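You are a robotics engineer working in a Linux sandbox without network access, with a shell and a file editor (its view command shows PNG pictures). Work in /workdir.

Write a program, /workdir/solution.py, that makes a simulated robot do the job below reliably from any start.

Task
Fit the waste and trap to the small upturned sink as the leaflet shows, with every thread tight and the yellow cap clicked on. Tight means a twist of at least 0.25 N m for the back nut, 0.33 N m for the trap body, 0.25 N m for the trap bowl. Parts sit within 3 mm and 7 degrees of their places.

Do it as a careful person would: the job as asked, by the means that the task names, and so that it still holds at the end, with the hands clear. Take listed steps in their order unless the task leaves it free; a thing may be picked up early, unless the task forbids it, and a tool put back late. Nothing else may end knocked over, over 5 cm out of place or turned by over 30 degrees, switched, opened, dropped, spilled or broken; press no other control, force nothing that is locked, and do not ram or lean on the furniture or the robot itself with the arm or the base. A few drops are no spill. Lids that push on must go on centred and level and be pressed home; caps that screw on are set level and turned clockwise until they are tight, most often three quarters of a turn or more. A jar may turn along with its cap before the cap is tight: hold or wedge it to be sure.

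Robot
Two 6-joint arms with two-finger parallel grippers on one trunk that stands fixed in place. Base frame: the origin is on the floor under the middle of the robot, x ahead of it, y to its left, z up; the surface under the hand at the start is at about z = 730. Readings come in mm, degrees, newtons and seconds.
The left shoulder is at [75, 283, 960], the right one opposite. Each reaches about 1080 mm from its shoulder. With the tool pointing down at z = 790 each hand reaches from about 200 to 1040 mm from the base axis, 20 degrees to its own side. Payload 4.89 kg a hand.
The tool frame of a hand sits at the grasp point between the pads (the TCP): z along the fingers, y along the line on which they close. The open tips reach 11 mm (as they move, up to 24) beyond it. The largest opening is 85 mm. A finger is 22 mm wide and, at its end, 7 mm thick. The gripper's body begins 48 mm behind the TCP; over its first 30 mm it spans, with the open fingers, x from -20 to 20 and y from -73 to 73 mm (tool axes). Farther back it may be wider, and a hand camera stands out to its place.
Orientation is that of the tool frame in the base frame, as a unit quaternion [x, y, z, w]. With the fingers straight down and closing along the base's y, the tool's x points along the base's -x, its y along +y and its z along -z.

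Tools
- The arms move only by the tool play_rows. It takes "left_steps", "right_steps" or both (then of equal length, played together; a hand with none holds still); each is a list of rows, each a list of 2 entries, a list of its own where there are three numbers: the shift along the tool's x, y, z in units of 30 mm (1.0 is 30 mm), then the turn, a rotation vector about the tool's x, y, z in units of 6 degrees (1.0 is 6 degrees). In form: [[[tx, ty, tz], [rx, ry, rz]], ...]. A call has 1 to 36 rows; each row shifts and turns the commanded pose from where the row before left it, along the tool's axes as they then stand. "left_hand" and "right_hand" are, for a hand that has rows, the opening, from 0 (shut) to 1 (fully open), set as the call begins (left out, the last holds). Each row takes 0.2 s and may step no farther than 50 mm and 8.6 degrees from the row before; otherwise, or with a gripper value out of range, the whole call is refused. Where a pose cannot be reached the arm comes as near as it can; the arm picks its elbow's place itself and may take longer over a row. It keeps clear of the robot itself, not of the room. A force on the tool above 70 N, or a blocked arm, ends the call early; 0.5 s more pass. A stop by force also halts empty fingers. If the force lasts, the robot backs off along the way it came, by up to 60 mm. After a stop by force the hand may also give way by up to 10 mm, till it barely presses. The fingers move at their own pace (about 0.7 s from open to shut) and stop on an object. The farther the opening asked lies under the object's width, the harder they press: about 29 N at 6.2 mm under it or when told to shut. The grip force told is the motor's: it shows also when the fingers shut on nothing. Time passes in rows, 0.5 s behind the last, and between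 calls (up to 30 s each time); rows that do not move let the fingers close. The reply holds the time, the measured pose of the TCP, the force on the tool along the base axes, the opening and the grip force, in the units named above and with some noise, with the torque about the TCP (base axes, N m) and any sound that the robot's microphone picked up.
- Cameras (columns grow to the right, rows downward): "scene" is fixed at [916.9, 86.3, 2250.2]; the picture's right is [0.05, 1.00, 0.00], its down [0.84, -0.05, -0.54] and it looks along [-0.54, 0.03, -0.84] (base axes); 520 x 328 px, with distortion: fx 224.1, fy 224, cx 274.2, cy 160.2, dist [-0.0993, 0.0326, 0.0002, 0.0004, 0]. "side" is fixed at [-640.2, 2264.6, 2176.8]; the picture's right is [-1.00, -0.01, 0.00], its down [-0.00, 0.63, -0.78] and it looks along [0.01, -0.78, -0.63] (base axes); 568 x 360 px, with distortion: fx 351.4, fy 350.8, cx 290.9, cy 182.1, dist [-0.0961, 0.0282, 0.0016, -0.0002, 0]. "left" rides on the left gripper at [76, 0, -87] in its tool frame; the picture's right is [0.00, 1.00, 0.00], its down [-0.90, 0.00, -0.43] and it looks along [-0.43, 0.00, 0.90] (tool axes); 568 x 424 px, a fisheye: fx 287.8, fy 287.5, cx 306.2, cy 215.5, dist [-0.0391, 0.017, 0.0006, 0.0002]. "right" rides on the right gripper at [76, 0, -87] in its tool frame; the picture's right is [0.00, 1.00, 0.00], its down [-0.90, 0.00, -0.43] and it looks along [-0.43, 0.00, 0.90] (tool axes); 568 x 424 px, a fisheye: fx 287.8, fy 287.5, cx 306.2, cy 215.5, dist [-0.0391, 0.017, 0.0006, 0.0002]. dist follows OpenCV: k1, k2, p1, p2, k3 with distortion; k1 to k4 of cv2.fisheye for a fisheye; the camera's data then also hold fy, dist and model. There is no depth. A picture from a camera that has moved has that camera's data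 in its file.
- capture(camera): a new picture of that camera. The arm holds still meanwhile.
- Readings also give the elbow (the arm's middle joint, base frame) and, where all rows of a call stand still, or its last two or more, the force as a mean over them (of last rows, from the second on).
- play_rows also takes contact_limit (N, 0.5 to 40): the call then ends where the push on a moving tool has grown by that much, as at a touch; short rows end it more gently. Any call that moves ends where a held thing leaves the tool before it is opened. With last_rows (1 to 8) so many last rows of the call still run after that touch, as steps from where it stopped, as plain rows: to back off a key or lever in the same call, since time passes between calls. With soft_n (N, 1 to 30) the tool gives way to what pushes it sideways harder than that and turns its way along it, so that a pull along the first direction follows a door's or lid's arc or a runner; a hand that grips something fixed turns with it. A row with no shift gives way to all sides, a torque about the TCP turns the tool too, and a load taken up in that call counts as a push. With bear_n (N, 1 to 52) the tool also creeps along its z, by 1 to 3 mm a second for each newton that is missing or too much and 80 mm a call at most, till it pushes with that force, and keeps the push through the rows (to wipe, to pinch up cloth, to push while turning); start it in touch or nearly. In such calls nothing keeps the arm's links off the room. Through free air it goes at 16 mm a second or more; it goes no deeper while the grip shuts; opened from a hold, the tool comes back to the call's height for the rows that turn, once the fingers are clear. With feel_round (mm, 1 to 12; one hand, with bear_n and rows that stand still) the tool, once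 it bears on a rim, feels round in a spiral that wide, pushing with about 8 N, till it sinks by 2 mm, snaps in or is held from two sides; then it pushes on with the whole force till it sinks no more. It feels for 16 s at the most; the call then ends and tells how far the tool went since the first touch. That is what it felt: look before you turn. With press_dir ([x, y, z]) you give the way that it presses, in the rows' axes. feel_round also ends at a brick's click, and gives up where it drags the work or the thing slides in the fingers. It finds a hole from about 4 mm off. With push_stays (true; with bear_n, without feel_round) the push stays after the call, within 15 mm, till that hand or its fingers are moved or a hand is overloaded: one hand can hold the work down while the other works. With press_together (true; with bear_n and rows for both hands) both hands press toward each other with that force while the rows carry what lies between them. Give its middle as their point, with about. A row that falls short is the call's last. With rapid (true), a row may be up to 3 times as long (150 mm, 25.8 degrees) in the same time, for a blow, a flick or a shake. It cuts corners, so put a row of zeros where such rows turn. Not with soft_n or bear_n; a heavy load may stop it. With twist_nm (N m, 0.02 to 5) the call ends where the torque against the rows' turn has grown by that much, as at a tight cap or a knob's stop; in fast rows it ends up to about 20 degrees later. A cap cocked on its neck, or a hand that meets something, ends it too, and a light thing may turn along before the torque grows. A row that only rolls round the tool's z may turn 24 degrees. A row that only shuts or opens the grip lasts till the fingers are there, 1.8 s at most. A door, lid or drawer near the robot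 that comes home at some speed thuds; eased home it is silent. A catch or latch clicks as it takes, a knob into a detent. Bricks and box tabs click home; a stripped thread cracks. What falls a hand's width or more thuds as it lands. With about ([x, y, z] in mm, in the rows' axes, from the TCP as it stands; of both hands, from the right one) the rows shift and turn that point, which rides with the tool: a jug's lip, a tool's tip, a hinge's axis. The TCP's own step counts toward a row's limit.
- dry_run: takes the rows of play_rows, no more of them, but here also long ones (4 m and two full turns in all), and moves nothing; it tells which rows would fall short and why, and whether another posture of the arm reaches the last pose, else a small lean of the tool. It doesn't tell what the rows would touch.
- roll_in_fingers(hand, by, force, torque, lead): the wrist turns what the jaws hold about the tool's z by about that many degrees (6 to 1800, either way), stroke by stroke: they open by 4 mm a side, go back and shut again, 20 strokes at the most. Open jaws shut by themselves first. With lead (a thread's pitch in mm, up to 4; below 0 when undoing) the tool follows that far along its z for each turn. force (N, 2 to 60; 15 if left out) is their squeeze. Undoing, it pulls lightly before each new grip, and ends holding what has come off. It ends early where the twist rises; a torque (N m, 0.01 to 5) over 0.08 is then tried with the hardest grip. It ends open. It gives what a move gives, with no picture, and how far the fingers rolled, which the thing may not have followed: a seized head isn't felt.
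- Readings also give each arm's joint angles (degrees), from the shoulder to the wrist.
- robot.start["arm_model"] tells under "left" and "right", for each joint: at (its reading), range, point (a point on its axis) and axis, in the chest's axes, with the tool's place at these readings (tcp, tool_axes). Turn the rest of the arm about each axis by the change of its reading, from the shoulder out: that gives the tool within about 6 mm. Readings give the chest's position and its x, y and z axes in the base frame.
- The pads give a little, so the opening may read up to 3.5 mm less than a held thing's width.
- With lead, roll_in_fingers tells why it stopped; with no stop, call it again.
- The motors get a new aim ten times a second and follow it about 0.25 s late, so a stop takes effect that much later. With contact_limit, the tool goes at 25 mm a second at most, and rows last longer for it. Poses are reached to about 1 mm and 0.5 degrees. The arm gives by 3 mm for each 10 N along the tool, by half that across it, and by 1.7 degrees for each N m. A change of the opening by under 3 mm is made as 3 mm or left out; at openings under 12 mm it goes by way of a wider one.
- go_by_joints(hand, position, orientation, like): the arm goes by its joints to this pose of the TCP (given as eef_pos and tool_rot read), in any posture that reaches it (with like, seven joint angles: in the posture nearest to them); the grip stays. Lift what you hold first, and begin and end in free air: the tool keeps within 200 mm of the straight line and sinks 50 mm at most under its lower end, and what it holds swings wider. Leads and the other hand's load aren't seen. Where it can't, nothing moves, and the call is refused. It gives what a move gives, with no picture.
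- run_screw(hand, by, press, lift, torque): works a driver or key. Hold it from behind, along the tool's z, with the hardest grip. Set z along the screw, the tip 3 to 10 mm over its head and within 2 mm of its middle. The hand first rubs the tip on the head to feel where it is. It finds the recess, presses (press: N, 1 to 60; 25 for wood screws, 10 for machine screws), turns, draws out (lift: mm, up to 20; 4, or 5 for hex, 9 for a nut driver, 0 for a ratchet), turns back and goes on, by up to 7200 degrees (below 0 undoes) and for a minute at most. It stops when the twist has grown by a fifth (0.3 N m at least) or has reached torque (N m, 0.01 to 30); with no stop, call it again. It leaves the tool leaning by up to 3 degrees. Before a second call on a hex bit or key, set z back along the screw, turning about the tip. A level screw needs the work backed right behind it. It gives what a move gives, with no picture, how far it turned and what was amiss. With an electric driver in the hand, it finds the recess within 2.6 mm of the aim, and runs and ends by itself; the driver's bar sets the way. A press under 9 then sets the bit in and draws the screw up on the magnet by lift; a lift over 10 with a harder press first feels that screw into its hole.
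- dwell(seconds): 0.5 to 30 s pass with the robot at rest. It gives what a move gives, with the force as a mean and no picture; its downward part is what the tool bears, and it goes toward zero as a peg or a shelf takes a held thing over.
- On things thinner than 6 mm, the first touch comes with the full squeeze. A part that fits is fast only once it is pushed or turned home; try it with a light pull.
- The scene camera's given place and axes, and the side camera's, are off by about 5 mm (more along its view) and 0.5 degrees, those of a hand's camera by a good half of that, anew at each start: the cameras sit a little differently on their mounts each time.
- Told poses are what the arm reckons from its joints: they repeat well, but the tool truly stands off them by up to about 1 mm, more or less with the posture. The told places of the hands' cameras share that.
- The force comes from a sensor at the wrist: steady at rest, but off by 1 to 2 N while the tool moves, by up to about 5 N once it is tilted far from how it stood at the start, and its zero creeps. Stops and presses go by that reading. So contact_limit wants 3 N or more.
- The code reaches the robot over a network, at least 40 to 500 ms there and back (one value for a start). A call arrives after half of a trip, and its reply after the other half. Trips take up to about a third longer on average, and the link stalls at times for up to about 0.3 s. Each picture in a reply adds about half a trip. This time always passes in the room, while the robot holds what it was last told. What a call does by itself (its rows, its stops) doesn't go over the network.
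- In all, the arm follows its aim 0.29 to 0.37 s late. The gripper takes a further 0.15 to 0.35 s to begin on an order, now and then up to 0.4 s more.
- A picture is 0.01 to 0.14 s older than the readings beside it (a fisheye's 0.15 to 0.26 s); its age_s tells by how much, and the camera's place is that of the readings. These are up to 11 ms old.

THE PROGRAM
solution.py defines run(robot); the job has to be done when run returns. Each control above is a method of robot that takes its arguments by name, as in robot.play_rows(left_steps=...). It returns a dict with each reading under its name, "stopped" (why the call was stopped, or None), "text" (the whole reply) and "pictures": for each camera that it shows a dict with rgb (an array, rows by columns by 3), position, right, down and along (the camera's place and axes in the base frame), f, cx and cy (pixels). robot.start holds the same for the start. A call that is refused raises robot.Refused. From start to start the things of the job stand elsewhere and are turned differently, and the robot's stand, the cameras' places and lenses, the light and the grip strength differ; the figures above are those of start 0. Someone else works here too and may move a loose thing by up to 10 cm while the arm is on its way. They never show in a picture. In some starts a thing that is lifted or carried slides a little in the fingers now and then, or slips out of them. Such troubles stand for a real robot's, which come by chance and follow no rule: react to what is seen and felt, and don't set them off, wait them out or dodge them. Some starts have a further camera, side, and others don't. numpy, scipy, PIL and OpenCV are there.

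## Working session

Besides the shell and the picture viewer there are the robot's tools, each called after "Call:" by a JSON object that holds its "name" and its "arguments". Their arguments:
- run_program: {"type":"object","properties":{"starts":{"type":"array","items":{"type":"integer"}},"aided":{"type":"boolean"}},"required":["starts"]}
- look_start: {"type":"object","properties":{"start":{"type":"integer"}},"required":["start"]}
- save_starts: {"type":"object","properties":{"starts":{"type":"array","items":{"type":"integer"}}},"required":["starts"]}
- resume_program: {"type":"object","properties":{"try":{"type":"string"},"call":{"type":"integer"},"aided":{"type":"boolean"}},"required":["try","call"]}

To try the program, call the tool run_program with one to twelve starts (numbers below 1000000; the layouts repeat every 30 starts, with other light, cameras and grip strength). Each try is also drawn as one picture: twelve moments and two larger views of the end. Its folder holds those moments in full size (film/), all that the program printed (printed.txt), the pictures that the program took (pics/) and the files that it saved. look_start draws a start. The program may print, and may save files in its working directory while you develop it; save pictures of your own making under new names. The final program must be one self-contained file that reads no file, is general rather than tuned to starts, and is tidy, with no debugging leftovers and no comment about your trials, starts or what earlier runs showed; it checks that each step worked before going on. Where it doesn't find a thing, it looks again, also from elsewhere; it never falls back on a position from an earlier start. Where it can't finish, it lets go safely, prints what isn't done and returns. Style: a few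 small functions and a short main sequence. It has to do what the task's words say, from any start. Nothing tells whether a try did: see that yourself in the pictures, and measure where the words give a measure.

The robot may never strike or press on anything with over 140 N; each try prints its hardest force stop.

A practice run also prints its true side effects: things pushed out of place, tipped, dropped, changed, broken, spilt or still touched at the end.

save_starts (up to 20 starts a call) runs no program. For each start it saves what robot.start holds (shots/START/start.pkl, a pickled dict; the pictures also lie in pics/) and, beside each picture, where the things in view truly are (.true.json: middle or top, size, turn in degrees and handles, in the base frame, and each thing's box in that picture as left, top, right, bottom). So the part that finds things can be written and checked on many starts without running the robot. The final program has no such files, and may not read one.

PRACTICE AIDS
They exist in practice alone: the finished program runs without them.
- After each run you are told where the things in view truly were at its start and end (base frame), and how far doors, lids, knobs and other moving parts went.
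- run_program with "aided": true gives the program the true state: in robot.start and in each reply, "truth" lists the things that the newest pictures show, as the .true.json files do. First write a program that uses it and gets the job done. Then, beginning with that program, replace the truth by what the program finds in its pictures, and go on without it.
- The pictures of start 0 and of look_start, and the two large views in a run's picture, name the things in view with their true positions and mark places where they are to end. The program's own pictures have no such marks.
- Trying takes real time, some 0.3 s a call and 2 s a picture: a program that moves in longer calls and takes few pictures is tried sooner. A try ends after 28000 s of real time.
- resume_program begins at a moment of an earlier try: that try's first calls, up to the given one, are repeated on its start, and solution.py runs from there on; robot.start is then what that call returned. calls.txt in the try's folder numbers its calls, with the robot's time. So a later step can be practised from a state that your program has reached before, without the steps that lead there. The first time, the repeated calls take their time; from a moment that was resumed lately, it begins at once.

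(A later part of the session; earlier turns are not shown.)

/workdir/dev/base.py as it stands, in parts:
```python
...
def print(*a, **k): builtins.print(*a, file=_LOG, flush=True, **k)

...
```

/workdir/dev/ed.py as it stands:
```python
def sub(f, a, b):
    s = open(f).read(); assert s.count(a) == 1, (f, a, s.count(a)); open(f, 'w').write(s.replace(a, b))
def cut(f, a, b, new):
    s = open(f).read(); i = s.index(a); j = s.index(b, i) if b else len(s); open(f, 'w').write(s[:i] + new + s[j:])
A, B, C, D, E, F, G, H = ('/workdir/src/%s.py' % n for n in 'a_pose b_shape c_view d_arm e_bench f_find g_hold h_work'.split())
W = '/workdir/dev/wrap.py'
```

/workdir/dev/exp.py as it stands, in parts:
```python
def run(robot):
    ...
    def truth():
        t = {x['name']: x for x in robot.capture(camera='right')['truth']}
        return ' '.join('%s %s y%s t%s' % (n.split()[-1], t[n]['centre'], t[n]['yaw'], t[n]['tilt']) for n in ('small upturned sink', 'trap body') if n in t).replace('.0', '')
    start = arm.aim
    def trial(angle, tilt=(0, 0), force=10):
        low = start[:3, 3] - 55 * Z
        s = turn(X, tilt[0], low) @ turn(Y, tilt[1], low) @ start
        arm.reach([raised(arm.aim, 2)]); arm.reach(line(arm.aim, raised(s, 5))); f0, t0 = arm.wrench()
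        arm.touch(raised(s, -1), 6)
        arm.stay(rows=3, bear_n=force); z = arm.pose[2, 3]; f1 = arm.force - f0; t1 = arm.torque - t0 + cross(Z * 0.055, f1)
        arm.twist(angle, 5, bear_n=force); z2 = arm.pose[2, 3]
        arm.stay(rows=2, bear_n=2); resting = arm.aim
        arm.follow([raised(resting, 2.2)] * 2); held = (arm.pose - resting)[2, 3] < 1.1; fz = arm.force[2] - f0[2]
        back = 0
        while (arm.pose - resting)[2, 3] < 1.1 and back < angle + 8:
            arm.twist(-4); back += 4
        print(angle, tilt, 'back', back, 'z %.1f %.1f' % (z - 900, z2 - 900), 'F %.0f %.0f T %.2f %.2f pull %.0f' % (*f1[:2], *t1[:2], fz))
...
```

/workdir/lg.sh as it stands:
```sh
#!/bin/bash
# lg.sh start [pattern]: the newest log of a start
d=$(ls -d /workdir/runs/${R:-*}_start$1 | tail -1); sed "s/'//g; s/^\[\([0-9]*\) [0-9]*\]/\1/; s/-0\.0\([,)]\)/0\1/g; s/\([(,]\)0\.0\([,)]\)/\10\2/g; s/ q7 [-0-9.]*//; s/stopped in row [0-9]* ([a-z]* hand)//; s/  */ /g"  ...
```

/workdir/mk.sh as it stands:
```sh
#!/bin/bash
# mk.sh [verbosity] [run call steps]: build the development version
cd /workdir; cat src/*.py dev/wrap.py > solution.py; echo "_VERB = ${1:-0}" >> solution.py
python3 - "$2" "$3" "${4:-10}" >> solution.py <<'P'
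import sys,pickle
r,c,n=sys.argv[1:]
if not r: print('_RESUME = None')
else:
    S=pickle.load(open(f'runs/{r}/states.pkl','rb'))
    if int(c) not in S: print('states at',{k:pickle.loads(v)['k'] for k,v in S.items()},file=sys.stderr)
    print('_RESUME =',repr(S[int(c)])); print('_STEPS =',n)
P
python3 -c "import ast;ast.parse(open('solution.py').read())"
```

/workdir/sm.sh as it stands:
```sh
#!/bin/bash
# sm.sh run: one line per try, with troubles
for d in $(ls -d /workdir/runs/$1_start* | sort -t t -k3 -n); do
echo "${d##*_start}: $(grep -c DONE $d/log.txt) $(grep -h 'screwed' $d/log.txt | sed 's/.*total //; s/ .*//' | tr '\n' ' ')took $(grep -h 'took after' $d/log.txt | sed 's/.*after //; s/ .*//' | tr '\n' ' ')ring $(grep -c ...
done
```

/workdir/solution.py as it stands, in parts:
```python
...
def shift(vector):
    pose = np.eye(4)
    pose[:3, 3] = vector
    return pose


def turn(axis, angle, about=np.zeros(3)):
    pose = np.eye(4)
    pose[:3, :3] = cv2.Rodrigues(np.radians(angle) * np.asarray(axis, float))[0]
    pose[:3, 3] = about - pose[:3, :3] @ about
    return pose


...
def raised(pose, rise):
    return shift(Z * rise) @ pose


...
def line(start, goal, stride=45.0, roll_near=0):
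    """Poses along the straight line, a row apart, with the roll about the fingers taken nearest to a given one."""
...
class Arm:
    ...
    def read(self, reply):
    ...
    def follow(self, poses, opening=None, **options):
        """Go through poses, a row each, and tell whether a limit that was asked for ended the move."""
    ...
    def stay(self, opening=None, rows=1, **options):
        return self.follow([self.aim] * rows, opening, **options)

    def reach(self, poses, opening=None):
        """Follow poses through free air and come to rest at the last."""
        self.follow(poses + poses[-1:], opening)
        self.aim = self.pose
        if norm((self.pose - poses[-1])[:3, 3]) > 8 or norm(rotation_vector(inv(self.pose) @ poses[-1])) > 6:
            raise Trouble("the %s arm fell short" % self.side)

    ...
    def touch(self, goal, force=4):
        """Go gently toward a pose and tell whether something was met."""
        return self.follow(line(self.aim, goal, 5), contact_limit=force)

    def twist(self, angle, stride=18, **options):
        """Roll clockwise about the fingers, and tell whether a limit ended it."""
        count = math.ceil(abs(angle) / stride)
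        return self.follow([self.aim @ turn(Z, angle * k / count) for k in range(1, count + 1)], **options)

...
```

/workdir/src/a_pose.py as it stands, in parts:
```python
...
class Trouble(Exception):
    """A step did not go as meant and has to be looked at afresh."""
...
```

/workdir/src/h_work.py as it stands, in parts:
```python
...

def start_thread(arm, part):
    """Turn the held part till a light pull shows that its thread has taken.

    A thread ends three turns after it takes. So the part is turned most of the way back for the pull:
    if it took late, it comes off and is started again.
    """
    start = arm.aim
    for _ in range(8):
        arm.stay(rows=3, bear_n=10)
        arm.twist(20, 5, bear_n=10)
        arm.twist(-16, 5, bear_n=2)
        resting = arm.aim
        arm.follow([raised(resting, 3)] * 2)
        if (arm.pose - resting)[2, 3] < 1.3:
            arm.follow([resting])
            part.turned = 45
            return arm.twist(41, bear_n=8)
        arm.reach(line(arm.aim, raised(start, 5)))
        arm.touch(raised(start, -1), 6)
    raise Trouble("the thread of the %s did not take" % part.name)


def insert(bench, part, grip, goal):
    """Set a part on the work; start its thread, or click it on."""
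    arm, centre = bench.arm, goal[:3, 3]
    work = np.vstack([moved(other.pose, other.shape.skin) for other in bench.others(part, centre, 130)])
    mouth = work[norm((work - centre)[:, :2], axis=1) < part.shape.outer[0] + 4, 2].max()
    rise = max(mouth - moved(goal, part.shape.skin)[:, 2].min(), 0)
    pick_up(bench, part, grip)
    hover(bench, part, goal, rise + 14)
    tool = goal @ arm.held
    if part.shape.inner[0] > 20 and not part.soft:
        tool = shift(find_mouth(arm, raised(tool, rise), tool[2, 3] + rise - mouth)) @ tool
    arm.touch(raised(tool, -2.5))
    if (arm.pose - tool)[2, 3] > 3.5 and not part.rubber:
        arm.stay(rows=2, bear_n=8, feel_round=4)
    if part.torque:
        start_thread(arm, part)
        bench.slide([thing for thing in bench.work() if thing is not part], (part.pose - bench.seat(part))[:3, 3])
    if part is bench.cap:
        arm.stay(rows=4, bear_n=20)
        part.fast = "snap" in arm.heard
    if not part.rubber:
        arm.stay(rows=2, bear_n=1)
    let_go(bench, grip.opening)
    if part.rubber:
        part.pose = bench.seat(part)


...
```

Call:
{"name": "resume_program", "arguments": {"try": "runs/072_start129", "call": 401, "aided": true}}

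```text
start 129: the program ran to its end; ended at 1162 s after 188 calls; force stops 0; side effects: waste trap is still touched; picture: runs/080_start129/film.png
truly, at the start (base frame, mm): rubber washer middle [370.0, 120.0, 751.0], turned -90.0 degrees; overflow collar middle [522.0, 153.0, 751.0], turned 114.0 degrees; rubber washer middle [370.0, 205.0, 751.0], turned -90.0 degrees; tail seal middle [625.0, 136.0, 743.0], turned 104.0 degrees; dip tube middle [658.0, -113.0, 744.0], turned -90.0 degrees; trap seal middle [570.0, -250.0, 751.0], turned -90.0 degrees; back nut middle [508.0, 245.0, 747.0], turned -91.0 degrees; trap body middle [399.0, -264.0, 767.0], turned -38.0 degrees; trap bowl middle [597.0, -408.0, 759.0], turned 137.0 degrees; blanking cap middle [522.0, -409.0, 739.0], turned -78.0 degrees; small upturned sink middle [470.0, -65.0, 811.0], turned -90.0 degrees; waste leaflet middle [794.0, -24.0, 863.0], turned -88.0 degrees; wooden parts board middle [470.0, -65.0, 742.0], turned -90.0 degrees
truly, at the end (base frame, mm): rubber washer middle [471.0, -64.0, 820.0], turned -49.0 degrees; overflow collar middle [472.0, -79.0, 834.0], turned -93.0 degrees; rubber washer middle [472.0, -64.0, 847.0], turned -172.0 degrees; tail seal middle [472.0, -65.0, 880.0], turned 90.0 degrees; dip tube middle [658.0, -113.0, 744.0], turned -90.0 degrees; trap seal middle [570.0, -250.0, 751.0], turned -90.0 degrees; back nut middle [472.0, -64.0, 857.0], turned 9.0 degrees; trap body middle [471.0, -61.0, 913.0], turned -95.0 degrees; trap bowl middle [598.0, -409.0, 759.0], turned 136.0 degrees; blanking cap middle [522.0, -409.0, 739.0], turned -78.0 degrees; small upturned sink middle [472.0, -64.0, 811.0], turned -91.0 degrees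; wooden parts board middle [470.0, -65.0, 742.0], turned -90.0 degrees; waste leaflet middle [794.0, -24.0, 863.0], turned -88.0 degrees
20 (0, 0) back 8 z 32.5 32.4 F -0 -1 T 0.10 0.38 pull -5
5 (0, 0) back 8 z 32.5 32.5 F -2 -4 T 0.26 -0.04 pull -4
10 (0, 0) back 0 z 32.4 32.4 F -1 0 T -0.16 0.03 pull 0
14 (0, 0) back 16 z 32.3 32.2 F -2 -2 T 0.09 -0.04 pull -4
20 (0, 0) back 20 z 32.5 32.3 F -1 -1 T 0.04 -0.09 pull -4
40 (0, 0) back 44 z 32.3 32.2 F -1 -1 T -0.06 0.08 pull -3
sink [471, -65, 811] y-91 t0 body [470, -62, 912] y-72 t0
20 (1.5, 0) back 8 z 32.6 32.3 F 0 2 T -0.23 0.09 pull -5
20 (-1.5, 0) back 8 z 33.1 32.1 F -2 -3 T 0.27 -0.01 pull -4
20 (0, 1.5) back 8 z 33.2 31.9 F -0 -1 T -0.10 -0.23 pull -5
20 (0, -1.5) back 0 z 33.4 33.3 F 2 -0 T -0.23 0.34 pull 1
20 (1.5, 0) back 20 z 32.4 32.2 F -1 -2 T 0.07 0.19 pull -5
20 (-1.5, 0) back 20 z 33.6 32.3 F -0 -2 T 0.34 0.11 pull -4
20 (0, 1.5) back 20 z 32.7 32.1 F -2 -1 T 0.12 -0.27 pull -5
20 (0, -1.5) back 0 z 33.5 33.4 F 2 -1 T -0.09 0.27 pull -0
sink [472, -64, 811] y-91 t0 body [471, -61, 913] y-95 t2
```

```bash
cd /workdir; cat src/*.py > solution.py; python3 - <<'E'
s=open('dev/exp.py').read(); s=s[:s.index('    def trial(')]
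s+='''    def trial(angle=4, off=(0, 0), force=10, lift=5, stride=5, wait=3, **opt):
        s = shift((*off, 0)) @ start
        arm.reach(line(arm.aim, raised(s, lift)))
        arm.touch(raised(s, -1), 6)
        arm.stay(rows=wait, bear_n=force, **opt)
        arm.twist(angle, stride, bear_n=force)
        arm.stay(rows=2, bear_n=2); resting = arm.aim
        arm.follow([raised(resting, 2.5)] * 2); held = (arm.pose - resting)[2, 3] < 1.1
        back = 0
        while (arm.pose - resting)[2, 3] < 1.1 and back < angle + 8:
            arm.twist(-3); back += 3
        return str(back // 3) if held else '.'
    for rep in range(2):
        for tag, k in dict(plain={}, f4=dict(force=4), f15=dict(force=15), high=dict(lift=14), slow=dict(stride=1), a8=dict(angle=8), soft=dict(soft_n=1)).items():
            try: print(tag, ''.join(trial(**k) for _ in range(5)), end='; ')
            except Trouble as e: print(tag, str(e)[:80])
        print('ring', ''.join(trial(off=0.7 * turn(Z, 137 * k)[:2, 0]) for k in range(8)), truth())
'''
open('dev/exp.py','w').write(s)
E
cat dev/exp.py >> solution.py
```

```text
(no output)
```

Call:
{"name": "resume_program", "arguments": {"try": "runs/072_start129", "call": 401, "aided": true}}

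```text
start 129: the program ran to its end; ended at 1719 s after 637 calls; force stops 0; side effects: waste trap is still touched; picture: runs/081_start129/film.png
truly, at the start (base frame, mm): rubber washer middle [370.0, 120.0, 751.0], turned -90.0 degrees; overflow collar middle [522.0, 153.0, 751.0], turned 114.0 degrees; rubber washer middle [370.0, 205.0, 751.0], turned -90.0 degrees; tail seal middle [625.0, 136.0, 743.0], turned 104.0 degrees; dip tube middle [658.0, -113.0, 744.0], turned -90.0 degrees; trap seal middle [570.0, -250.0, 751.0], turned -90.0 degrees; back nut middle [508.0, 245.0, 747.0], turned -91.0 degrees; trap body middle [399.0, -264.0, 767.0], turned -38.0 degrees; trap bowl middle [597.0, -408.0, 759.0], turned 137.0 degrees; blanking cap middle [522.0, -409.0, 739.0], turned -78.0 degrees; small upturned sink middle [470.0, -65.0, 811.0], turned -90.0 degrees; waste leaflet middle [794.0, -24.0, 863.0], turned -88.0 degrees; wooden parts board middle [470.0, -65.0, 742.0], turned -90.0 degrees
truly, at the end (base frame, mm): rubber washer middle [470.0, -65.0, 820.0], turned -45.0 degrees; overflow collar middle [471.0, -80.0, 834.0], turned -89.0 degrees; rubber washer middle [470.0, -65.0, 847.0], turned -168.0 degrees; dip tube middle [658.0, -113.0, 744.0], turned -90.0 degrees; trap seal middle [571.0, -250.0, 751.0], turned -90.0 degrees; back nut middle [470.0, -65.0, 857.0], turned 13.0 degrees; trap body middle [469.0, -62.0, 912.0], turned -73.0 degrees; trap bowl middle [598.0, -410.0, 759.0], turned 136.0 degrees; blanking cap middle [522.0, -409.0, 739.0], turned -78.0 degrees; small upturned sink middle [470.0, -65.0, 811.0], turned -88.0 degrees; wooden parts board middle [471.0, -65.0, 742.0], turned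 -90.0 degrees; waste leaflet middle [794.0, -24.0, 863.0], turned -88.0 degrees
plain ..221; f4 22..1; f15 ...21; high 22121; slow 22...; a8 3.343; soft 11.22; ring 21212121 sink [471, -64, 811] y-89 t0 body [470, -61, 911] y-77 t0
plain 2.12.; f4 12112; f15 12122; high 12212; slow ..121; a8 3..33; soft 21211; ring 22212212 sink [470, -65, 811] y-88 t0 body [470, -62, 912] y-73 t0
```

Call:
{"name": "resume_program", "arguments": {"try": "runs/072_start123", "call": 370, "aided": true}}

```text
start 123: the program ran to its end; ended at 1636 s after 646 calls; force stops 0; side effects: waste trap is still touched; picture: runs/082_start123/film.png
truly, at the start (base frame, mm): rubber washer middle [470.0, 120.0, 751.0], turned -90.0 degrees; overflow collar middle [590.0, 138.0, 751.0], turned -88.0 degrees; rubber washer middle [470.0, 205.0, 751.0], turned -90.0 degrees; tail seal middle [661.0, 114.0, 745.0], turned 43.0 degrees; dip tube middle [753.0, -139.0, 754.0], turned -20.0 degrees; trap seal middle [670.0, -250.0, 751.0], turned -90.0 degrees; back nut middle [633.0, 251.0, 747.0], turned 26.0 degrees; trap body middle [457.0, -271.0, 767.0], turned -180.0 degrees; trap bowl middle [571.0, -371.0, 764.0], turned 11.0 degrees; blanking cap middle [637.0, -384.0, 749.0], turned -8.0 degrees; waste leaflet middle [876.0, -148.0, 863.0], turned -94.0 degrees; small upturned sink middle [570.0, -65.0, 811.0], turned -90.0 degrees; wooden parts board middle [570.0, -65.0, 742.0], turned -90.0 degrees
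truly, at the end (base frame, mm): rubber washer middle [566.0, -65.0, 820.0], turned -66.0 degrees; overflow collar middle [568.0, -81.0, 834.0], turned -85.0 degrees; rubber washer middle [567.0, -64.0, 847.0], turned -29.0 degrees; dip tube middle [753.0, -139.0, 754.0], turned -15.0 degrees; trap seal middle [671.0, -249.0, 751.0], turned -90.0 degrees; back nut middle [567.0, -65.0, 857.0], turned 157.0 degrees; trap body middle [565.0, -61.0, 912.0], turned -71.0 degrees; trap bowl middle [572.0, -370.0, 764.0], turned 11.0 degrees; blanking cap middle [638.0, -383.0, 749.0], turned -8.0 degrees; small upturned sink middle [567.0, -65.0, 811.0], turned -87.0 degrees; wooden parts board middle [571.0, -64.0, 742.0], turned -90.0 degrees; waste leaflet middle [877.0, -148.0, 863.0], turned -94.0 degrees
plain 22.12; f4 12121; f15 2...1; high 22121; slow 22121; a8 33334; soft 1212.; ring 12121..2 sink [567, -65, 811] y-87 t0 body [566, -62, 912] y-71 t0
plain 31212; f4 12.2.; f15 12121; high 21212; slow 21212; a8 2.433; soft .2121; ring ...222.2 sink [567, -65, 811] y-87 t0 body [565, -61, 912] y-71 t0
```

```bash
cd /workdir/dev; python3 - <<'E'
from ed import *
cut(H, 'def start_thread(', 'def insert(', '''def start_thread(arm, part):
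    """Turn the held part a little, till a light pull shows that its thread has taken.

    A thread ends three turns after it takes. So a part that has to end facing one way
    must take at once, or else is lifted off and set on again.
    """
    start, angle = arm.aim, 24 if part.round else 4
    for _ in range(10):
        arm.stay(rows=3, bear_n=10)
        arm.twist(angle, 5, bear_n=10)
        arm.stay(rows=2, bear_n=2)
        resting = arm.aim
        arm.follow([raised(resting, 3)] * 2)
        if (arm.pose - resting)[2, 3] < 1.3:
            arm.follow([resting])
            part.turned = 45
            return arm.twist(45 - angle, bear_n=8)
        arm.reach(line(arm.aim, raised(start, 5 if part.round else 14)))
        arm.touch(raised(start, -1), 6)
    raise Trouble("the thread of the %s did not take" % part.name)


''')
E
cd ..; cat > dev/judge.py <<'E'
E
rm dev/judge.py; ./mk.sh 0
```

```text
(no output)
```

Call:
{"name": "run_program", "arguments": {"starts": [123,129,132,133,134,135,136,137,138,139,140,141], "aided": true}}

```text
start 123: the program ran to its end; ended at 1832 s after 790 calls; force stops 0; side effects: none; picture: runs/083_start123/film.png
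truly, at the start (base frame, mm): rubber washer middle [470.0, 120.0, 751.0], turned -90.0 degrees; overflow collar middle [590.0, 138.0, 751.0], turned -88.0 degrees; rubber washer middle [470.0, 205.0, 751.0], turned -90.0 degrees; tail seal middle [661.0, 114.0, 745.0], turned 43.0 degrees; dip tube middle [753.0, -139.0, 754.0], turned -20.0 degrees; trap seal middle [670.0, -250.0, 751.0], turned -90.0 degrees; back nut middle [633.0, 251.0, 747.0], turned 26.0 degrees; trap body middle [457.0, -271.0, 767.0], turned -180.0 degrees; trap bowl middle [571.0, -371.0, 764.0], turned 11.0 degrees; blanking cap middle [637.0, -384.0, 749.0], turned -8.0 degrees; waste leaflet middle [876.0, -148.0, 863.0], turned -94.0 degrees; small upturned sink middle [570.0, -65.0, 811.0], turned -90.0 degrees; wooden parts board middle [570.0, -65.0, 742.0], turned -90.0 degrees
truly, at the end (base frame, mm): rubber washer middle [572.0, -62.0, 820.0], turned -23.0 degrees; overflow collar middle [572.0, -77.0, 834.0], turned -91.0 degrees; rubber washer middle [572.0, -62.0, 847.0], turned -96.0 degrees; tail seal middle [572.0, -62.0, 880.0], turned 26.0 degrees; dip tube middle [572.0, -61.0, 925.0], turned -1.0 degrees; trap seal middle [572.0, -61.0, 924.0], turned -67.0 degrees; back nut middle [572.0, -62.0, 857.0], turned 151.0 degrees; trap body middle [572.0, -58.0, 903.0], turned -92.0 degrees; trap bowl middle [572.0, -62.0, 951.0], turned 175.0 degrees; blanking cap middle [574.0, -4.0, 930.0], turned 49.0 degrees

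start 129: the program ran to its end; ended at 1652 s after 740 calls; force stops 0; side effects: none; picture: runs/083_start129/film.png
truly, at the start (base frame, mm): rubber washer middle [370.0, 120.0, 751.0], turned -90.0 degrees; overflow collar middle [522.0, 153.0, 751.0], turned 114.0 degrees; rubber washer middle [370.0, 205.0, 751.0], turned -90.0 degrees; tail seal middle [625.0, 136.0, 743.0], turned 104.0 degrees; dip tube middle [658.0, -113.0, 744.0], turned -90.0 degrees; trap seal middle [570.0, -250.0, 751.0], turned -90.0 degrees; back nut middle [508.0, 245.0, 747.0], turned -91.0 degrees; trap body middle [399.0, -264.0, 767.0], turned -38.0 degrees; trap bowl middle [597.0, -408.0, 759.0], turned 137.0 degrees; blanking cap middle [522.0, -409.0, 739.0], turned -78.0 degrees; small upturned sink middle [470.0, -65.0, 811.0], turned -90.0 degrees; waste leaflet middle [794.0, -24.0, 863.0], turned -88.0 degrees; wooden parts board middle [470.0, -65.0, 742.0], turned -90.0 degrees
truly, at the end (base frame, mm): rubber washer middle [473.0, -66.0, 820.0], turned -48.0 degrees; overflow collar middle [474.0, -82.0, 834.0], turned -91.0 degrees; rubber washer middle [474.0, -66.0, 847.0], turned -64.0 degrees; tail seal middle [474.0, -66.0, 880.0], turned 90.0 degrees; dip tube middle [474.0, -65.0, 925.0], turned -91.0 degrees; trap seal middle [473.0, -66.0, 924.0], turned 21.0 degrees; back nut middle [474.0, -66.0, 857.0], turned 16.0 degrees; trap body middle [474.0, -63.0, 903.0], turned -89.0 degrees; trap bowl middle [474.0, -66.0, 951.0], turned -140.0 degrees; blanking cap middle [473.0, -8.0, 930.0], turned 133.0 degrees

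start 132: the program ran to its end; ended at 1522 s after 756 calls; force stops 0; side effects: none; picture: runs/083_start132/film.png
truly, at the start (base frame, mm): rubber washer middle [470.0, 170.0, 751.0], turned -90.0 degrees; overflow collar middle [581.0, 170.0, 751.0], turned 0.0 degrees; rubber washer middle [470.0, 255.0, 751.0], turned -90.0 degrees; tail seal middle [713.0, 164.0, 745.0], turned -65.0 degrees; dip tube middle [493.0, -396.0, 744.0], turned -179.0 degrees; trap seal middle [670.0, -200.0, 751.0], turned -90.0 degrees; back nut middle [621.0, 269.0, 747.0], turned 77.0 degrees; trap body middle [725.0, -375.0, 757.0], turned 172.0 degrees; trap bowl middle [587.0, -306.0, 764.0], turned 99.0 degrees; blanking cap middle [745.0, -103.0, 739.0], turned -138.0 degrees; small upturned sink middle [570.0, -15.0, 811.0], turned -90.0 degrees; waste leaflet middle [884.0, -20.0, 863.0], turned -98.0 degrees; wooden parts board middle [570.0, -15.0, 742.0], turned -90.0 degrees
truly, at the end (base frame, mm): rubber washer middle [568.0, -10.0, 820.0], turned -74.0 degrees; overflow collar middle [567.0, -24.0, 834.0], turned -94.0 degrees; rubber washer middle [568.0, -9.0, 847.0], turned 8.0 degrees; tail seal middle [568.0, -9.0, 880.0], turned -72.0 degrees; dip tube middle [568.0, -9.0, 925.0], turned 134.0 degrees; trap seal middle [568.0, -9.0, 924.0], turned 114.0 degrees; back nut middle [568.0, -9.0, 857.0], turned -165.0 degrees; trap body middle [568.0, -6.0, 903.0], turned -90.0 degrees; trap bowl middle [568.0, -9.0, 951.0], turned -95.0 degrees; blanking cap middle [568.0, 49.0, 930.0], turned 162.0 degrees

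start 133: the program ran to its end; ended at 2412 s after 1018 calls; force stops 0; side effects: none; picture: runs/083_start133/film.png
truly, at the start (base frame, mm): rubber washer middle [320.0, 170.0, 751.0], turned -90.0 degrees; overflow collar middle [431.0, 170.0, 751.0], turned 0.0 degrees; rubber washer middle [320.0, 255.0, 751.0], turned -90.0 degrees; tail seal middle [538.0, 192.0, 745.0], turned 93.0 degrees; dip tube middle [495.0, -329.0, 775.0], turned -176.0 degrees; trap seal middle [520.0, -200.0, 751.0], turned -90.0 degrees; back nut middle [350.0, 339.0, 737.0], turned 163.0 degrees; trap body middle [321.0, -345.0, 765.0], turned 150.0 degrees; trap bowl middle [315.0, -200.0, 764.0], turned -94.0 degrees; blanking cap middle [590.0, -113.0, 741.0], turned 96.0 degrees; small upturned sink middle [420.0, -15.0, 811.0], turned -90.0 degrees; waste leaflet middle [745.0, -41.0, 863.0], turned -95.0 degrees; wooden parts board middle [420.0, -15.0, 742.0], turned -90.0 degrees
truly, at the end (base frame, mm): rubber washer middle [418.0, -8.0, 847.0], turned -167.0 degrees; overflow collar middle [418.0, -25.0, 834.0], turned -89.0 degrees; rubber washer middle [418.0, -9.0, 820.0], turned -136.0 degrees; dip tube middle [418.0, -9.0, 925.0], turned -178.0 degrees; trap seal middle [418.0, -8.0, 924.0], turned 43.0 degrees; back nut middle [417.0, -9.0, 857.0], turned -11.0 degrees; trap body middle [417.0, -5.0, 903.0], turned -88.0 degrees; trap bowl middle [417.0, -9.0, 951.0], turned 91.0 degrees; blanking cap middle [415.0, 49.0, 930.0], turned 77.0 degrees

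start 134: the program ran to its end; ended at 1545 s after 692 calls; force stops 0; side effects: none; picture: runs/083_start134/film.png
truly, at the start (base frame, mm): rubber washer middle [470.0, 120.0, 751.0], turned -90.0 degrees; overflow collar middle [638.0, 160.0, 751.0], turned -95.0 degrees; rubber washer middle [470.0, 205.0, 751.0], turned -90.0 degrees; tail seal middle [709.0, 161.0, 745.0], turned -11.0 degrees; dip tube middle [688.0, -417.0, 765.0], turned 104.0 degrees; trap seal middle [670.0, -250.0, 751.0], turned -90.0 degrees; back nut middle [489.0, 283.0, 737.0], turned -67.0 degrees; trap body middle [470.0, -290.0, 773.0], turned -90.0 degrees; trap bowl middle [598.0, -281.0, 764.0], turned -84.0 degrees; blanking cap middle [453.0, -423.0, 739.0], turned 171.0 degrees; small upturned sink middle [570.0, -65.0, 811.0], turned -90.0 degrees; wooden parts board middle [570.0, -65.0, 742.0], turned -90.0 degrees
truly, at the end (base frame, mm): rubber washer middle [568.0, -65.0, 847.0], turned -97.0 degrees; overflow collar middle [567.0, -82.0, 834.0], turned -94.0 degrees; rubber washer middle [567.0, -65.0, 820.0], turned -33.0 degrees; tail seal middle [568.0, -65.0, 880.0], turned -6.0 degrees; dip tube middle [568.0, -65.0, 925.0], turned 102.0 degrees; trap seal middle [567.0, -65.0, 924.0], turned 103.0 degrees; back nut middle [568.0, -65.0, 857.0], turned 142.0 degrees; trap body middle [568.0, -62.0, 903.0], turned -92.0 degrees; trap bowl middle [568.0, -65.0, 951.0], turned 89.0 degrees; blanking cap middle [570.0, -7.0, 930.0], turned 11.0 degrees

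start 135: the program ran to its end; ended at 1743 s after 777 calls; force stops 0; side effects: none; picture: runs/083_start135/film.png
truly, at the start (base frame, mm): rubber washer middle [470.0, 220.0, 751.0], turned -90.0 degrees; overflow collar middle [581.0, 220.0, 751.0], turned 0.0 degrees; rubber washer middle [470.0, 305.0, 751.0], turned -90.0 degrees; tail seal middle [676.0, 223.0, 745.0], turned 93.0 degrees; dip tube middle [473.0, -347.0, 744.0], turned -2.0 degrees; trap seal middle [670.0, -150.0, 751.0], turned -90.0 degrees; back nut middle [571.0, 400.0, 737.0], turned 32.0 degrees; trap body middle [470.0, -190.0, 773.0], turned -90.0 degrees; trap bowl middle [594.0, -312.0, 759.0], turned -176.0 degrees; blanking cap middle [762.0, -196.0, 739.0], turned -91.0 degrees; small upturned sink middle [570.0, 35.0, 811.0], turned -90.0 degrees; wooden parts board middle [570.0, 35.0, 742.0], turned -90.0 degrees
truly, at the end (base frame, mm): rubber washer middle [470.0, 220.0, 751.0], turned -90.0 degrees; overflow collar middle [581.0, 220.0, 751.0], turned 0.0 degrees; rubber washer middle [570.0, 35.0, 857.0], turned -74.0 degrees; tail seal middle [676.0, 223.0, 745.0], turned 93.0 degrees; dip tube middle [473.0, -347.0, 744.0], turned -2.0 degrees; trap seal middle [670.0, -150.0, 751.0], turned -90.0 degrees; back nut middle [571.0, 400.0, 737.0], turned 32.0 degrees; trap body middle [470.0, -190.0, 773.0], turned -90.0 degrees; trap bowl middle [594.0, -312.0, 759.0], turned -176.0 degrees; blanking cap middle [762.0, -196.0, 739.0], turned -91.0 degrees
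Not fitted: lower washer, overflow collar, upper washer, back nut, tail seal, trap body, dip tube, trap seal, trap bowl, yellow cap (the lower washer would not go home).

start 136: the program ran to its end; ended at 1747 s after 812 calls; force stops 0; side effects: none; picture: runs/083_start136/film.png
truly, at the start (base frame, mm): rubber washer middle [520.0, 220.0, 751.0], turned -90.0 degrees; overflow collar middle [631.0, 220.0, 751.0], turned 0.0 degrees; rubber washer middle [520.0, 305.0, 751.0], turned -90.0 degrees; tail seal middle [763.0, 205.0, 745.0], turned -147.0 degrees; dip tube middle [586.0, -322.0, 765.0], turned -79.0 degrees; trap seal middle [720.0, -150.0, 751.0], turned -90.0 degrees; back nut middle [562.0, 399.0, 737.0], turned -103.0 degrees; trap body middle [471.0, -152.0, 766.0], turned -17.0 degrees; trap bowl middle [625.0, -150.0, 764.0], turned -90.0 degrees; blanking cap middle [675.0, -321.0, 739.0], turned -170.0 degrees; small upturned sink middle [620.0, 35.0, 811.0], turned -90.0 degrees; wooden parts board middle [620.0, 35.0, 742.0], turned -90.0 degrees
truly, at the end (base frame, mm): rubber washer middle [617.0, 35.0, 820.0], turned -108.0 degrees; overflow collar middle [617.0, 20.0, 834.0], turned -91.0 degrees; rubber washer middle [617.0, 35.0, 847.0], turned -96.0 degrees; tail seal middle [617.0, 35.0, 880.0], turned -150.0 degrees; dip tube middle [617.0, 36.0, 925.0], turned -98.0 degrees; trap seal middle [616.0, 35.0, 924.0], turned 108.0 degrees; back nut middle [617.0, 35.0, 857.0], turned 20.0 degrees; trap body middle [617.0, 39.0, 903.0], turned -90.0 degrees; trap bowl middle [617.0, 35.0, 951.0], turned 101.0 degrees; blanking cap middle [617.0, 93.0, 930.0], turned -65.0 degrees

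start 137: the program ran to its end; ended at 2878 s after 1255 calls; force stops 1, the hardest at 70 N; side effects: none; picture: runs/083_start137/film.png
truly, at the start (base frame, mm): rubber washer middle [420.0, 70.0, 751.0], turned -90.0 degrees; overflow collar middle [531.0, 70.0, 751.0], turned 0.0 degrees; rubber washer middle [420.0, 155.0, 751.0], turned -90.0 degrees; tail seal middle [635.0, 57.0, 745.0], turned 171.0 degrees; dip tube middle [664.0, -377.0, 775.0], turned -18.0 degrees; trap seal middle [620.0, -300.0, 751.0], turned -90.0 degrees; back nut middle [593.0, 155.0, 747.0], turned 116.0 degrees; trap body middle [387.0, -311.0, 766.0], turned 12.0 degrees; trap bowl middle [525.0, -300.0, 764.0], turned -90.0 degrees; blanking cap middle [587.0, -459.0, 739.0], turned -84.0 degrees; waste leaflet middle [847.0, -74.0, 863.0], turned -88.0 degrees; small upturned sink middle [520.0, -115.0, 811.0], turned -90.0 degrees; wooden parts board middle [520.0, -115.0, 742.0], turned -90.0 degrees
truly, at the end (base frame, mm): rubber washer middle [525.0, -116.0, 820.0], turned -48.0 degrees; overflow collar middle [526.0, -130.0, 834.0], turned -86.0 degrees; rubber washer middle [420.0, 155.0, 751.0], turned -90.0 degrees; tail seal middle [635.0, 57.0, 745.0], turned 171.0 degrees; dip tube middle [665.0, -377.0, 775.0], turned -18.0 degrees; trap seal middle [621.0, -300.0, 751.0], turned -90.0 degrees; back nut middle [593.0, 155.0, 747.0], turned 116.0 degrees; trap body middle [388.0, -311.0, 766.0], turned 10.0 degrees; trap bowl middle [526.0, -300.0, 764.0], turned -90.0 degrees; blanking cap middle [587.0, -459.0, 739.0], turned -84.0 degrees
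Not fitted: overflow collar, upper washer, back nut, tail seal, trap body, dip tube, trap seal, trap bowl, yellow cap (the overflow collar would not go home).

start 138: the program ran to its end; ended at 1285 s after 581 calls; force stops 0; side effects: none; picture: runs/083_start138/film.png
truly, at the start (base frame, mm): rubber washer middle [520.0, 170.0, 751.0], turned -90.0 degrees; overflow collar middle [646.0, 168.0, 751.0], turned 0.0 degrees; rubber washer middle [520.0, 255.0, 751.0], turned -90.0 degrees; tail seal middle [725.0, 169.0, 745.0], turned -99.0 degrees; dip tube middle [643.0, -373.0, 765.0], turned 142.0 degrees; trap seal middle [720.0, -200.0, 751.0], turned -90.0 degrees; back nut middle [568.0, 335.0, 737.0], turned -7.0 degrees; trap body middle [520.0, -240.0, 773.0], turned -90.0 degrees; trap bowl middle [562.0, -360.0, 759.0], turned -21.0 degrees; blanking cap middle [619.0, -240.0, 749.0], turned 99.0 degrees; small upturned sink middle [620.0, -15.0, 811.0], turned -90.0 degrees; wooden parts board middle [620.0, -15.0, 742.0], turned -90.0 degrees; waste leaflet middle [926.0, -15.0, 863.0], turned -94.0 degrees
truly, at the end (base frame, mm): rubber washer middle [620.0, -11.0, 820.0], turned -92.0 degrees; overflow collar middle [621.0, -27.0, 834.0], turned -91.0 degrees; rubber washer middle [620.0, -11.0, 847.0], turned -35.0 degrees; tail seal middle [620.0, -11.0, 880.0], turned -104.0 degrees; dip tube middle [620.0, -12.0, 925.0], turned 140.0 degrees; trap seal middle [620.0, -11.0, 924.0], turned 86.0 degrees; back nut middle [620.0, -12.0, 857.0], turned -169.0 degrees; trap body middle [620.0, -8.0, 903.0], turned -88.0 degrees; trap bowl middle [620.0, -12.0, 951.0], turned 63.0 degrees; blanking cap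 middle [619.0, 46.0, 930.0], turned 41.0 degrees

start 139: the program ran to its end; ended at 1461 s after 684 calls; force stops 0; side effects: none; picture: runs/083_start139/film.png
truly, at the start (base frame, mm): rubber washer middle [320.0, 220.0, 751.0], turned -90.0 degrees; overflow collar middle [431.0, 220.0, 751.0], turned 0.0 degrees; rubber washer middle [320.0, 305.0, 751.0], turned -90.0 degrees; tail seal middle [556.0, 247.0, 745.0], turned -147.0 degrees; dip tube middle [473.0, -233.0, 775.0], turned 89.0 degrees; trap seal middle [520.0, -150.0, 751.0], turned -90.0 degrees; back nut middle [348.0, 394.0, 737.0], turned 143.0 degrees; trap body middle [269.0, -206.0, 766.0], turned -88.0 degrees; trap bowl middle [585.0, -241.0, 761.0], turned -167.0 degrees; blanking cap middle [538.0, -305.0, 739.0], turned 150.0 degrees; small upturned sink middle [420.0, 35.0, 811.0], turned -90.0 degrees; waste leaflet middle [753.0, 47.0, 863.0], turned -89.0 degrees; wooden parts board middle [420.0, 35.0, 742.0], turned -90.0 degrees
truly, at the end (base frame, mm): rubber washer middle [418.0, 41.0, 820.0], turned -68.0 degrees; overflow collar middle [418.0, 26.0, 834.0], turned -91.0 degrees; rubber washer middle [418.0, 41.0, 847.0], turned -110.0 degrees; tail seal middle [417.0, 41.0, 880.0], turned -149.0 degrees; dip tube middle [417.0, 42.0, 925.0], turned 89.0 degrees; trap seal middle [418.0, 42.0, 924.0], turned -72.0 degrees; back nut middle [418.0, 41.0, 857.0], turned -153.0 degrees; trap body middle [418.0, 45.0, 903.0], turned -88.0 degrees; trap bowl middle [418.0, 41.0, 951.0], turned 21.0 degrees; blanking cap middle [416.0, 99.0, 930.0], turned 1.0 degrees

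start 140: the program ran to its end; ended at 1595 s after 689 calls; force stops 1, the hardest at 70 N; side effects: none; picture: runs/083_start140/film.png
truly, at the start (base frame, mm): rubber washer middle [320.0, 120.0, 751.0], turned -90.0 degrees; overflow collar middle [431.0, 120.0, 751.0], turned 0.0 degrees; rubber washer middle [320.0, 205.0, 751.0], turned -90.0 degrees; tail seal middle [520.0, 122.0, 745.0], turned -115.0 degrees; dip tube middle [423.0, -259.0, 775.0], turned 33.0 degrees; trap seal middle [520.0, -250.0, 751.0], turned -90.0 degrees; back nut middle [425.0, 295.0, 737.0], turned -138.0 degrees; trap body middle [253.0, -318.0, 763.0], turned 107.0 degrees; trap bowl middle [422.0, -424.0, 754.0], turned -33.0 degrees; blanking cap middle [385.0, -332.0, 749.0], turned -144.0 degrees; small upturned sink middle [420.0, -65.0, 811.0], turned -90.0 degrees; waste leaflet middle [711.0, -133.0, 863.0], turned -87.0 degrees; wooden parts board middle [420.0, -65.0, 742.0], turned -90.0 degrees
truly, at the end (base frame, mm): rubber washer middle [427.0, -66.0, 820.0], turned -74.0 degrees; overflow collar middle [429.0, -82.0, 834.0], turned -86.0 degrees; rubber washer middle [491.0, -77.0, 820.0], turned -27.0 degrees; tail seal middle [521.0, 122.0, 745.0], turned -115.0 degrees; dip tube middle [423.0, -259.0, 775.0], turned 33.0 degrees; trap seal middle [521.0, -250.0, 751.0], turned -90.0 degrees; back nut middle [425.0, 295.0, 737.0], turned -138.0 degrees; trap body middle [253.0, -318.0, 763.0], turned 107.0 degrees; trap bowl middle [422.0, -424.0, 754.0], turned -33.0 degrees; blanking cap middle [385.0, -332.0, 749.0], turned -144.0 degrees
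Not fitted: upper washer, back nut, tail seal, trap body, dip tube, trap seal, trap bowl, yellow cap (the upper washer was not found).

start 141: the program ran to its end; ended at 2485 s after 959 calls; force stops 0; side effects: none; picture: runs/083_start141/film.png
truly, at the start (base frame, mm): rubber washer middle [370.0, 120.0, 751.0], turned -90.0 degrees; overflow collar middle [460.0, 168.0, 751.0], turned -18.0 degrees; rubber washer middle [370.0, 205.0, 751.0], turned -90.0 degrees; tail seal middle [581.0, 111.0, 745.0], turned -17.0 degrees; dip tube middle [407.0, -376.0, 775.0], turned -40.0 degrees; trap seal middle [570.0, -250.0, 751.0], turned -90.0 degrees; back nut middle [541.0, 278.0, 743.0], turned -142.0 degrees; trap body middle [308.0, -284.0, 764.0], turned 55.0 degrees; trap bowl middle [638.0, -339.0, 760.0], turned 168.0 degrees; blanking cap middle [474.0, -262.0, 749.0], turned 8.0 degrees; small upturned sink middle [470.0, -65.0, 811.0], turned -90.0 degrees; waste leaflet middle [778.0, -34.0, 863.0], turned -79.0 degrees
truly, at the end (base frame, mm): rubber washer middle [470.0, -56.0, 820.0], turned -139.0 degrees; overflow collar middle [469.0, -73.0, 834.0], turned -94.0 degrees; rubber washer middle [471.0, -57.0, 847.0], turned -173.0 degrees; tail seal middle [470.0, -57.0, 880.0], turned -21.0 degrees; dip tube middle [470.0, -57.0, 925.0], turned -41.0 degrees; trap seal middle [470.0, -57.0, 924.0], turned -9.0 degrees; back nut middle [470.0, -57.0, 857.0], turned 58.0 degrees; trap body middle [470.0, -54.0, 903.0], turned -90.0 degrees; trap bowl middle [470.0, -57.0, 951.0], turned -44.0 degrees; blanking cap middle [470.0, 1.0, 930.0], turned 86.0 degrees
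```

```bash
cd /workdir; ./sm.sh 083 4; for d in runs/083_start*; do echo "${d##*start} $(grep -a 'work moved' $d/log.txt | tail -1 | sed 's/.*sinkyaw/sinkyaw/') $(grep -a 'screwed' $d/log.txt | sed 's/.*Tz \([0-9.]*\).*/\1/' | tr '\n' ' ')"; done
```

```text
123: 11 1088 1096 1106 took 6 6 6 ring 17 84 pick_up stopped in row 4 (left hand): held thing left too|642 install trap seal would not go home w 49.2|
129: 11 1097 1096 1087 took 6 12 6 ring 4 
132: 11 1102 1096 1088 took 6 6 12 ring 7 
133: 12 1100 1097 1100 took 6 12 6 ring 10 850 install yellow cap would not go home w 0.0|954 take_hold yellow cap is no longer there w 34.8|
134: 11 1096 1097 1092 took 6 6 6 ring 8 
135: 0 took ring 1 172 install lower washer would not go home w 84.8|258 install lower washer would not go home w 84.8|344 install lower washer would not go home w 84.8|430 install lower washer would not go home w 84.8|
136: 13 1098 1097 1086 took 6 6 6 ring 8 177 take_hold back nut is no longer there w 70.8|466 go stopped in row 10 (right hand): held thing left tool;|
137: 1 took ring 1 442 go stopped in row 11 (left hand): force on tool passed i|604 install overflow collar would not go home w 42.8|766 install overflow collar would not go home w 43.2|928 install overflow collar would not go home w 43.5|
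138: 11 1094 1097 1088 took 6 6 6 ring 4 
139: 11 1098 1096 1100 took 6 6 6 ring 6 
140: 4 took ring 1 279 go stopped in row 9 (left hand): force on tool passed it|346 locate upper washer was not found w 85.3|466 locate upper washer was not found w 85.3|519 locate upper washer was not found w 85.3|
141: 11 1098 1098 1090 took 6 6 12 ring 36 607 install trap seal would not go home w 68.3|753 install trap seal would not go home w 49.3|
123 sinkyaw -93 collar -93.8 true -91 0.44 0.56 0.53 
129 sinkyaw -91 collar -96.3 true -91 0.45 0.57 0.42 
132 sinkyaw -91 collar -96.0 true -94 0.43 0.64 0.51 
133 sinkyaw -90 collar -94.2 true -89 0.47 0.62 0.49 
134 sinkyaw -92 collar -96.8 true -94 0.43 0.64 0.40 
135 sinkyaw -90  
136 sinkyaw -90 collar -94.0 true -91 0.42 0.65 0.40 
137 sinkyaw -89 collar -86.5 true -86 
138 sinkyaw -90 collar -92.7 true -91 0.49 0.59 0.47 
139 sinkyaw -91 collar -93.1 true -91 0.42 0.49 0.41 
140 sinkyaw -90 collar -86.0 true -86 
141 sinkyaw -92 collar -96.4 true -94 0.45 0.59 0.44 
```

```bash
cd /workdir; R=083 ./lg.sh 135 . 190 | head -26; echo; R=083 ./lg.sh 137 . 190 | grep -v "survey\|work moved" | sed -n '1,30p'
```

```text
24 cal 10 start (1.1,0.3,0.3) (569.9,34.7,881.7) mount (0.6,0.1,-4.4) grade 0.66 [[570.0, 35.0, 811.0]]
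30 survey back nut v12 0.72 (1.0,364.5,-142.7) t0 err(-0.1,-0.8,2.0) tt0
30 survey lower washer v12 0.65 (-99.5,269.7,-129.4) t2 err(0.4,-0.6,1.2) tt0
30 survey upper washer v12 0.63 (-99.6,185.0,-129.1) t3 err(0.3,-0.2,1.5) tt0
30 survey overflow collar v12 0.73 (-5.3,184.9,-128.7) t179 y-57 err(-0.9,-0.5,1.9) tt0 ty0
51 cal 10 start (-0.9,-0.6,-6.8) (570.7,35.3,882.5) mount (-2.7,1.9,1.9) grade 0.66 [[570.0, 35.0, 811.0]]
57 survey trap seal v25 0.51 (100.2,-185.0,-130.1) t2 err(0.1,-0.3,0.5) tt0
63 examine trap seal v30 0.53 (100.5,-184.7,-130.5) t0 err(0.3,0,0.2) tt0 
69 examine yellow cap v33 0.51 (192.4,-231.3,-143.2) t180 err(0.3,-0.6,-0.5) tt180 
69 survey trap body v25 0.61 (-99.8,-228.0,-107.5) t1 y-90 err(0.1,-0.6,1.1) tt0 ty-90
69 survey trap bowl v25 0.68 (24.9,-346.7,-123.5) t11 err(0.8,0.1,-0.8) tt11
69 survey dip tube v25 0.55 (-96.0,-381.9,-136.3) t90 err(0.9,-0.2,1.4) tt90
76 examine lower washer v36 0.63 (-99.9,269.9,-130.5) t0 err(-0.1,-0.4,0.2) tt0 
78 plan seat_goals open 73 room 2.9 tilt 0 yaw -15 -> (0,0,-60) tilt 0 yaw -0 room 3.4
84 picked w 58.0 (-99.4,269.8,-105.9) t0 err(0.5,-0.4,-1.3) tt2
87 in hand v38 w 58.0 slid (0.7,0,-0.8) (0,-0.1,0) (-0.9,-0.3,17.2) t0 err(0,0.5,-0.2) tt3
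91 mouth (0,0.0)
92 letting go (0.5,0.2,-26.3) t0 err(0.4,-0.1,-1.7) tt10 w 57.7
100 work moved (0.4,0.1) err (0.3,-0.1) sinkyaw -90 
100 work moved (0,0.0) err (0.3,-0.1) sinkyaw -90 
100 examine lower washer v41 0.44 (-0.1,-0.2,-23.9) t10 err(-0.2,-0.4,0.7) tt10 mis(0.6,38.6,9.8,0)
100 pressed False (0.4,0.1,-62.5) t0 err(0.3,-0.1,-37.8) tt10
106 work moved (-0.1,-0.1) err (0.2,-0.2) sinkyaw -90 
106 work moved (0,-0.1) err (0.2,-0.3) sinkyaw -90 
106 examine lower washer v44 0.45 (0,-0.3,-23.9) t10 err(-0.1,-0.6,0.7) tt10 mis(0.4,38.6,10.4,0)
106 pressed False (0.3,0,-62.5) t0 err(0.2,-0.3,-37.8) tt10

22 cal 9 start (4.4,0.9,-0.6) (522.6,-114.9,876.6) mount (-3.6,-2.5,0.3) grade 0.38 [[520.0, -115.0, 811.0]]
34 examine back nut v16 0.37 (72.8,269.5,-135.0) t0 err(2.4,-0.4,-5.4) tt0 
40 examine tail seal v19 0.35 NONE 
46 examine lower washer v22 0.36 (-103.1,186.8,-130.5) t0 err(-0.5,1.9,-4.9) tt0 
52 examine upper washer v25 0.37 (-103.5,272.0,-130.5) t0 err(-0.9,2.2,-4.9) tt0 
58 examine overflow collar v28 0.38 (-9.9,183.4,-131.0) t0 y1 err(-2.9,-1.2,-5.4) tt0 ty0 
79 cal 10 start (-0.7,-0.6,-8.0) (520.2,-114.2,881.5) mount (-2.7,4.2,-4.4) grade 0.67 [[520.0, -115.0, 811.0]]
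91 examine trap seal v44 0.54 (99.4,-185.2,-130.5) t0 err(2.0,-0.1,-4.9) tt0 
98 examine lower washer v47 0.37 (-103.7,186.5,-130.5) t0 err(-1.1,1.6,-4.9) tt0 
100 plan seat_goals open 73 room 2.6 tilt 0 yaw -15 -> (0,0,-60) tilt 0 yaw -0 room 3.4
106 picked w 57.5 (-104.0,186.6,-105.0) t0 err(-1.5,0.7,-7.5) tt5
109 in hand v49 w 57.5 slid (-0.3,0,-0.1) (0,0,0) (0.2,0.8,17.1) t0 err(-1.3,0,-6.3) tt4
120 bears (-0.7,-0.9,3.3) (-0.06,-0.01,0.02)
124 mouth (0.3,-0.7)
125 letting go (0.4,-1.4,-1.5) t0 err(-1.1,-0.2,-7.9) tt14 w 56.8
133 examine lower washer v52 0.23 NONE 
139 examine lower washer v55 0.27 NONE 
172 examine lower washer v70 0.22 NONE 
192 examine lower washer v79 0.31 (2.9,-1.4,-3.5) t24 err(1.4,-0.3,-5.9) tt35 
194 plan seat_goals open 73 room 8.7 tilt 24 yaw -15 -> (-0,0,-60) tilt 0 yaw 0 room 3.4
200 picked w 58.0 (2.4,-2.7,20.7) t24 err(0.9,-0.6,-6.7) tt36
203 in hand v81 w 58.0 slid (0.2,0,0.4) (0,0,0) (-0.1,0.4,16.8) t0 err(1.4,-1.5,-6.7) tt12
214 bears (1.6,-4.2,1.5) (-0.03,-0.05,0.03)
225 bears (0.1,-2.1,2.5) (-0.04,-0.03,0.02)
229 mouth (1.2,0.7)
230 letting go (1.1,0.5,-2.8) t1 err(1.7,-1.3,-7.3) tt24 w 57.5
238 examine lower washer v84 0.54 (1.9,1.2,-2.5) t26 err(2.5,-0.7,-4.0) tt26 
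240 plan seat_goals open 73 room 8.7 tilt 26 yaw -2 -> (-1,2,-60) tilt 0 yaw 0 room 3.4
246 picked w 57.5 (1.5,1.8,22.4) t26 err(3.1,-1.1,-4.0) tt26
249 in hand v86 w 57.5 slid (0.3,0,0.0) (0,0,0) (-0.6,2.1,16.2) t0 err(1.9,-0.8,-4.2) tt1
```

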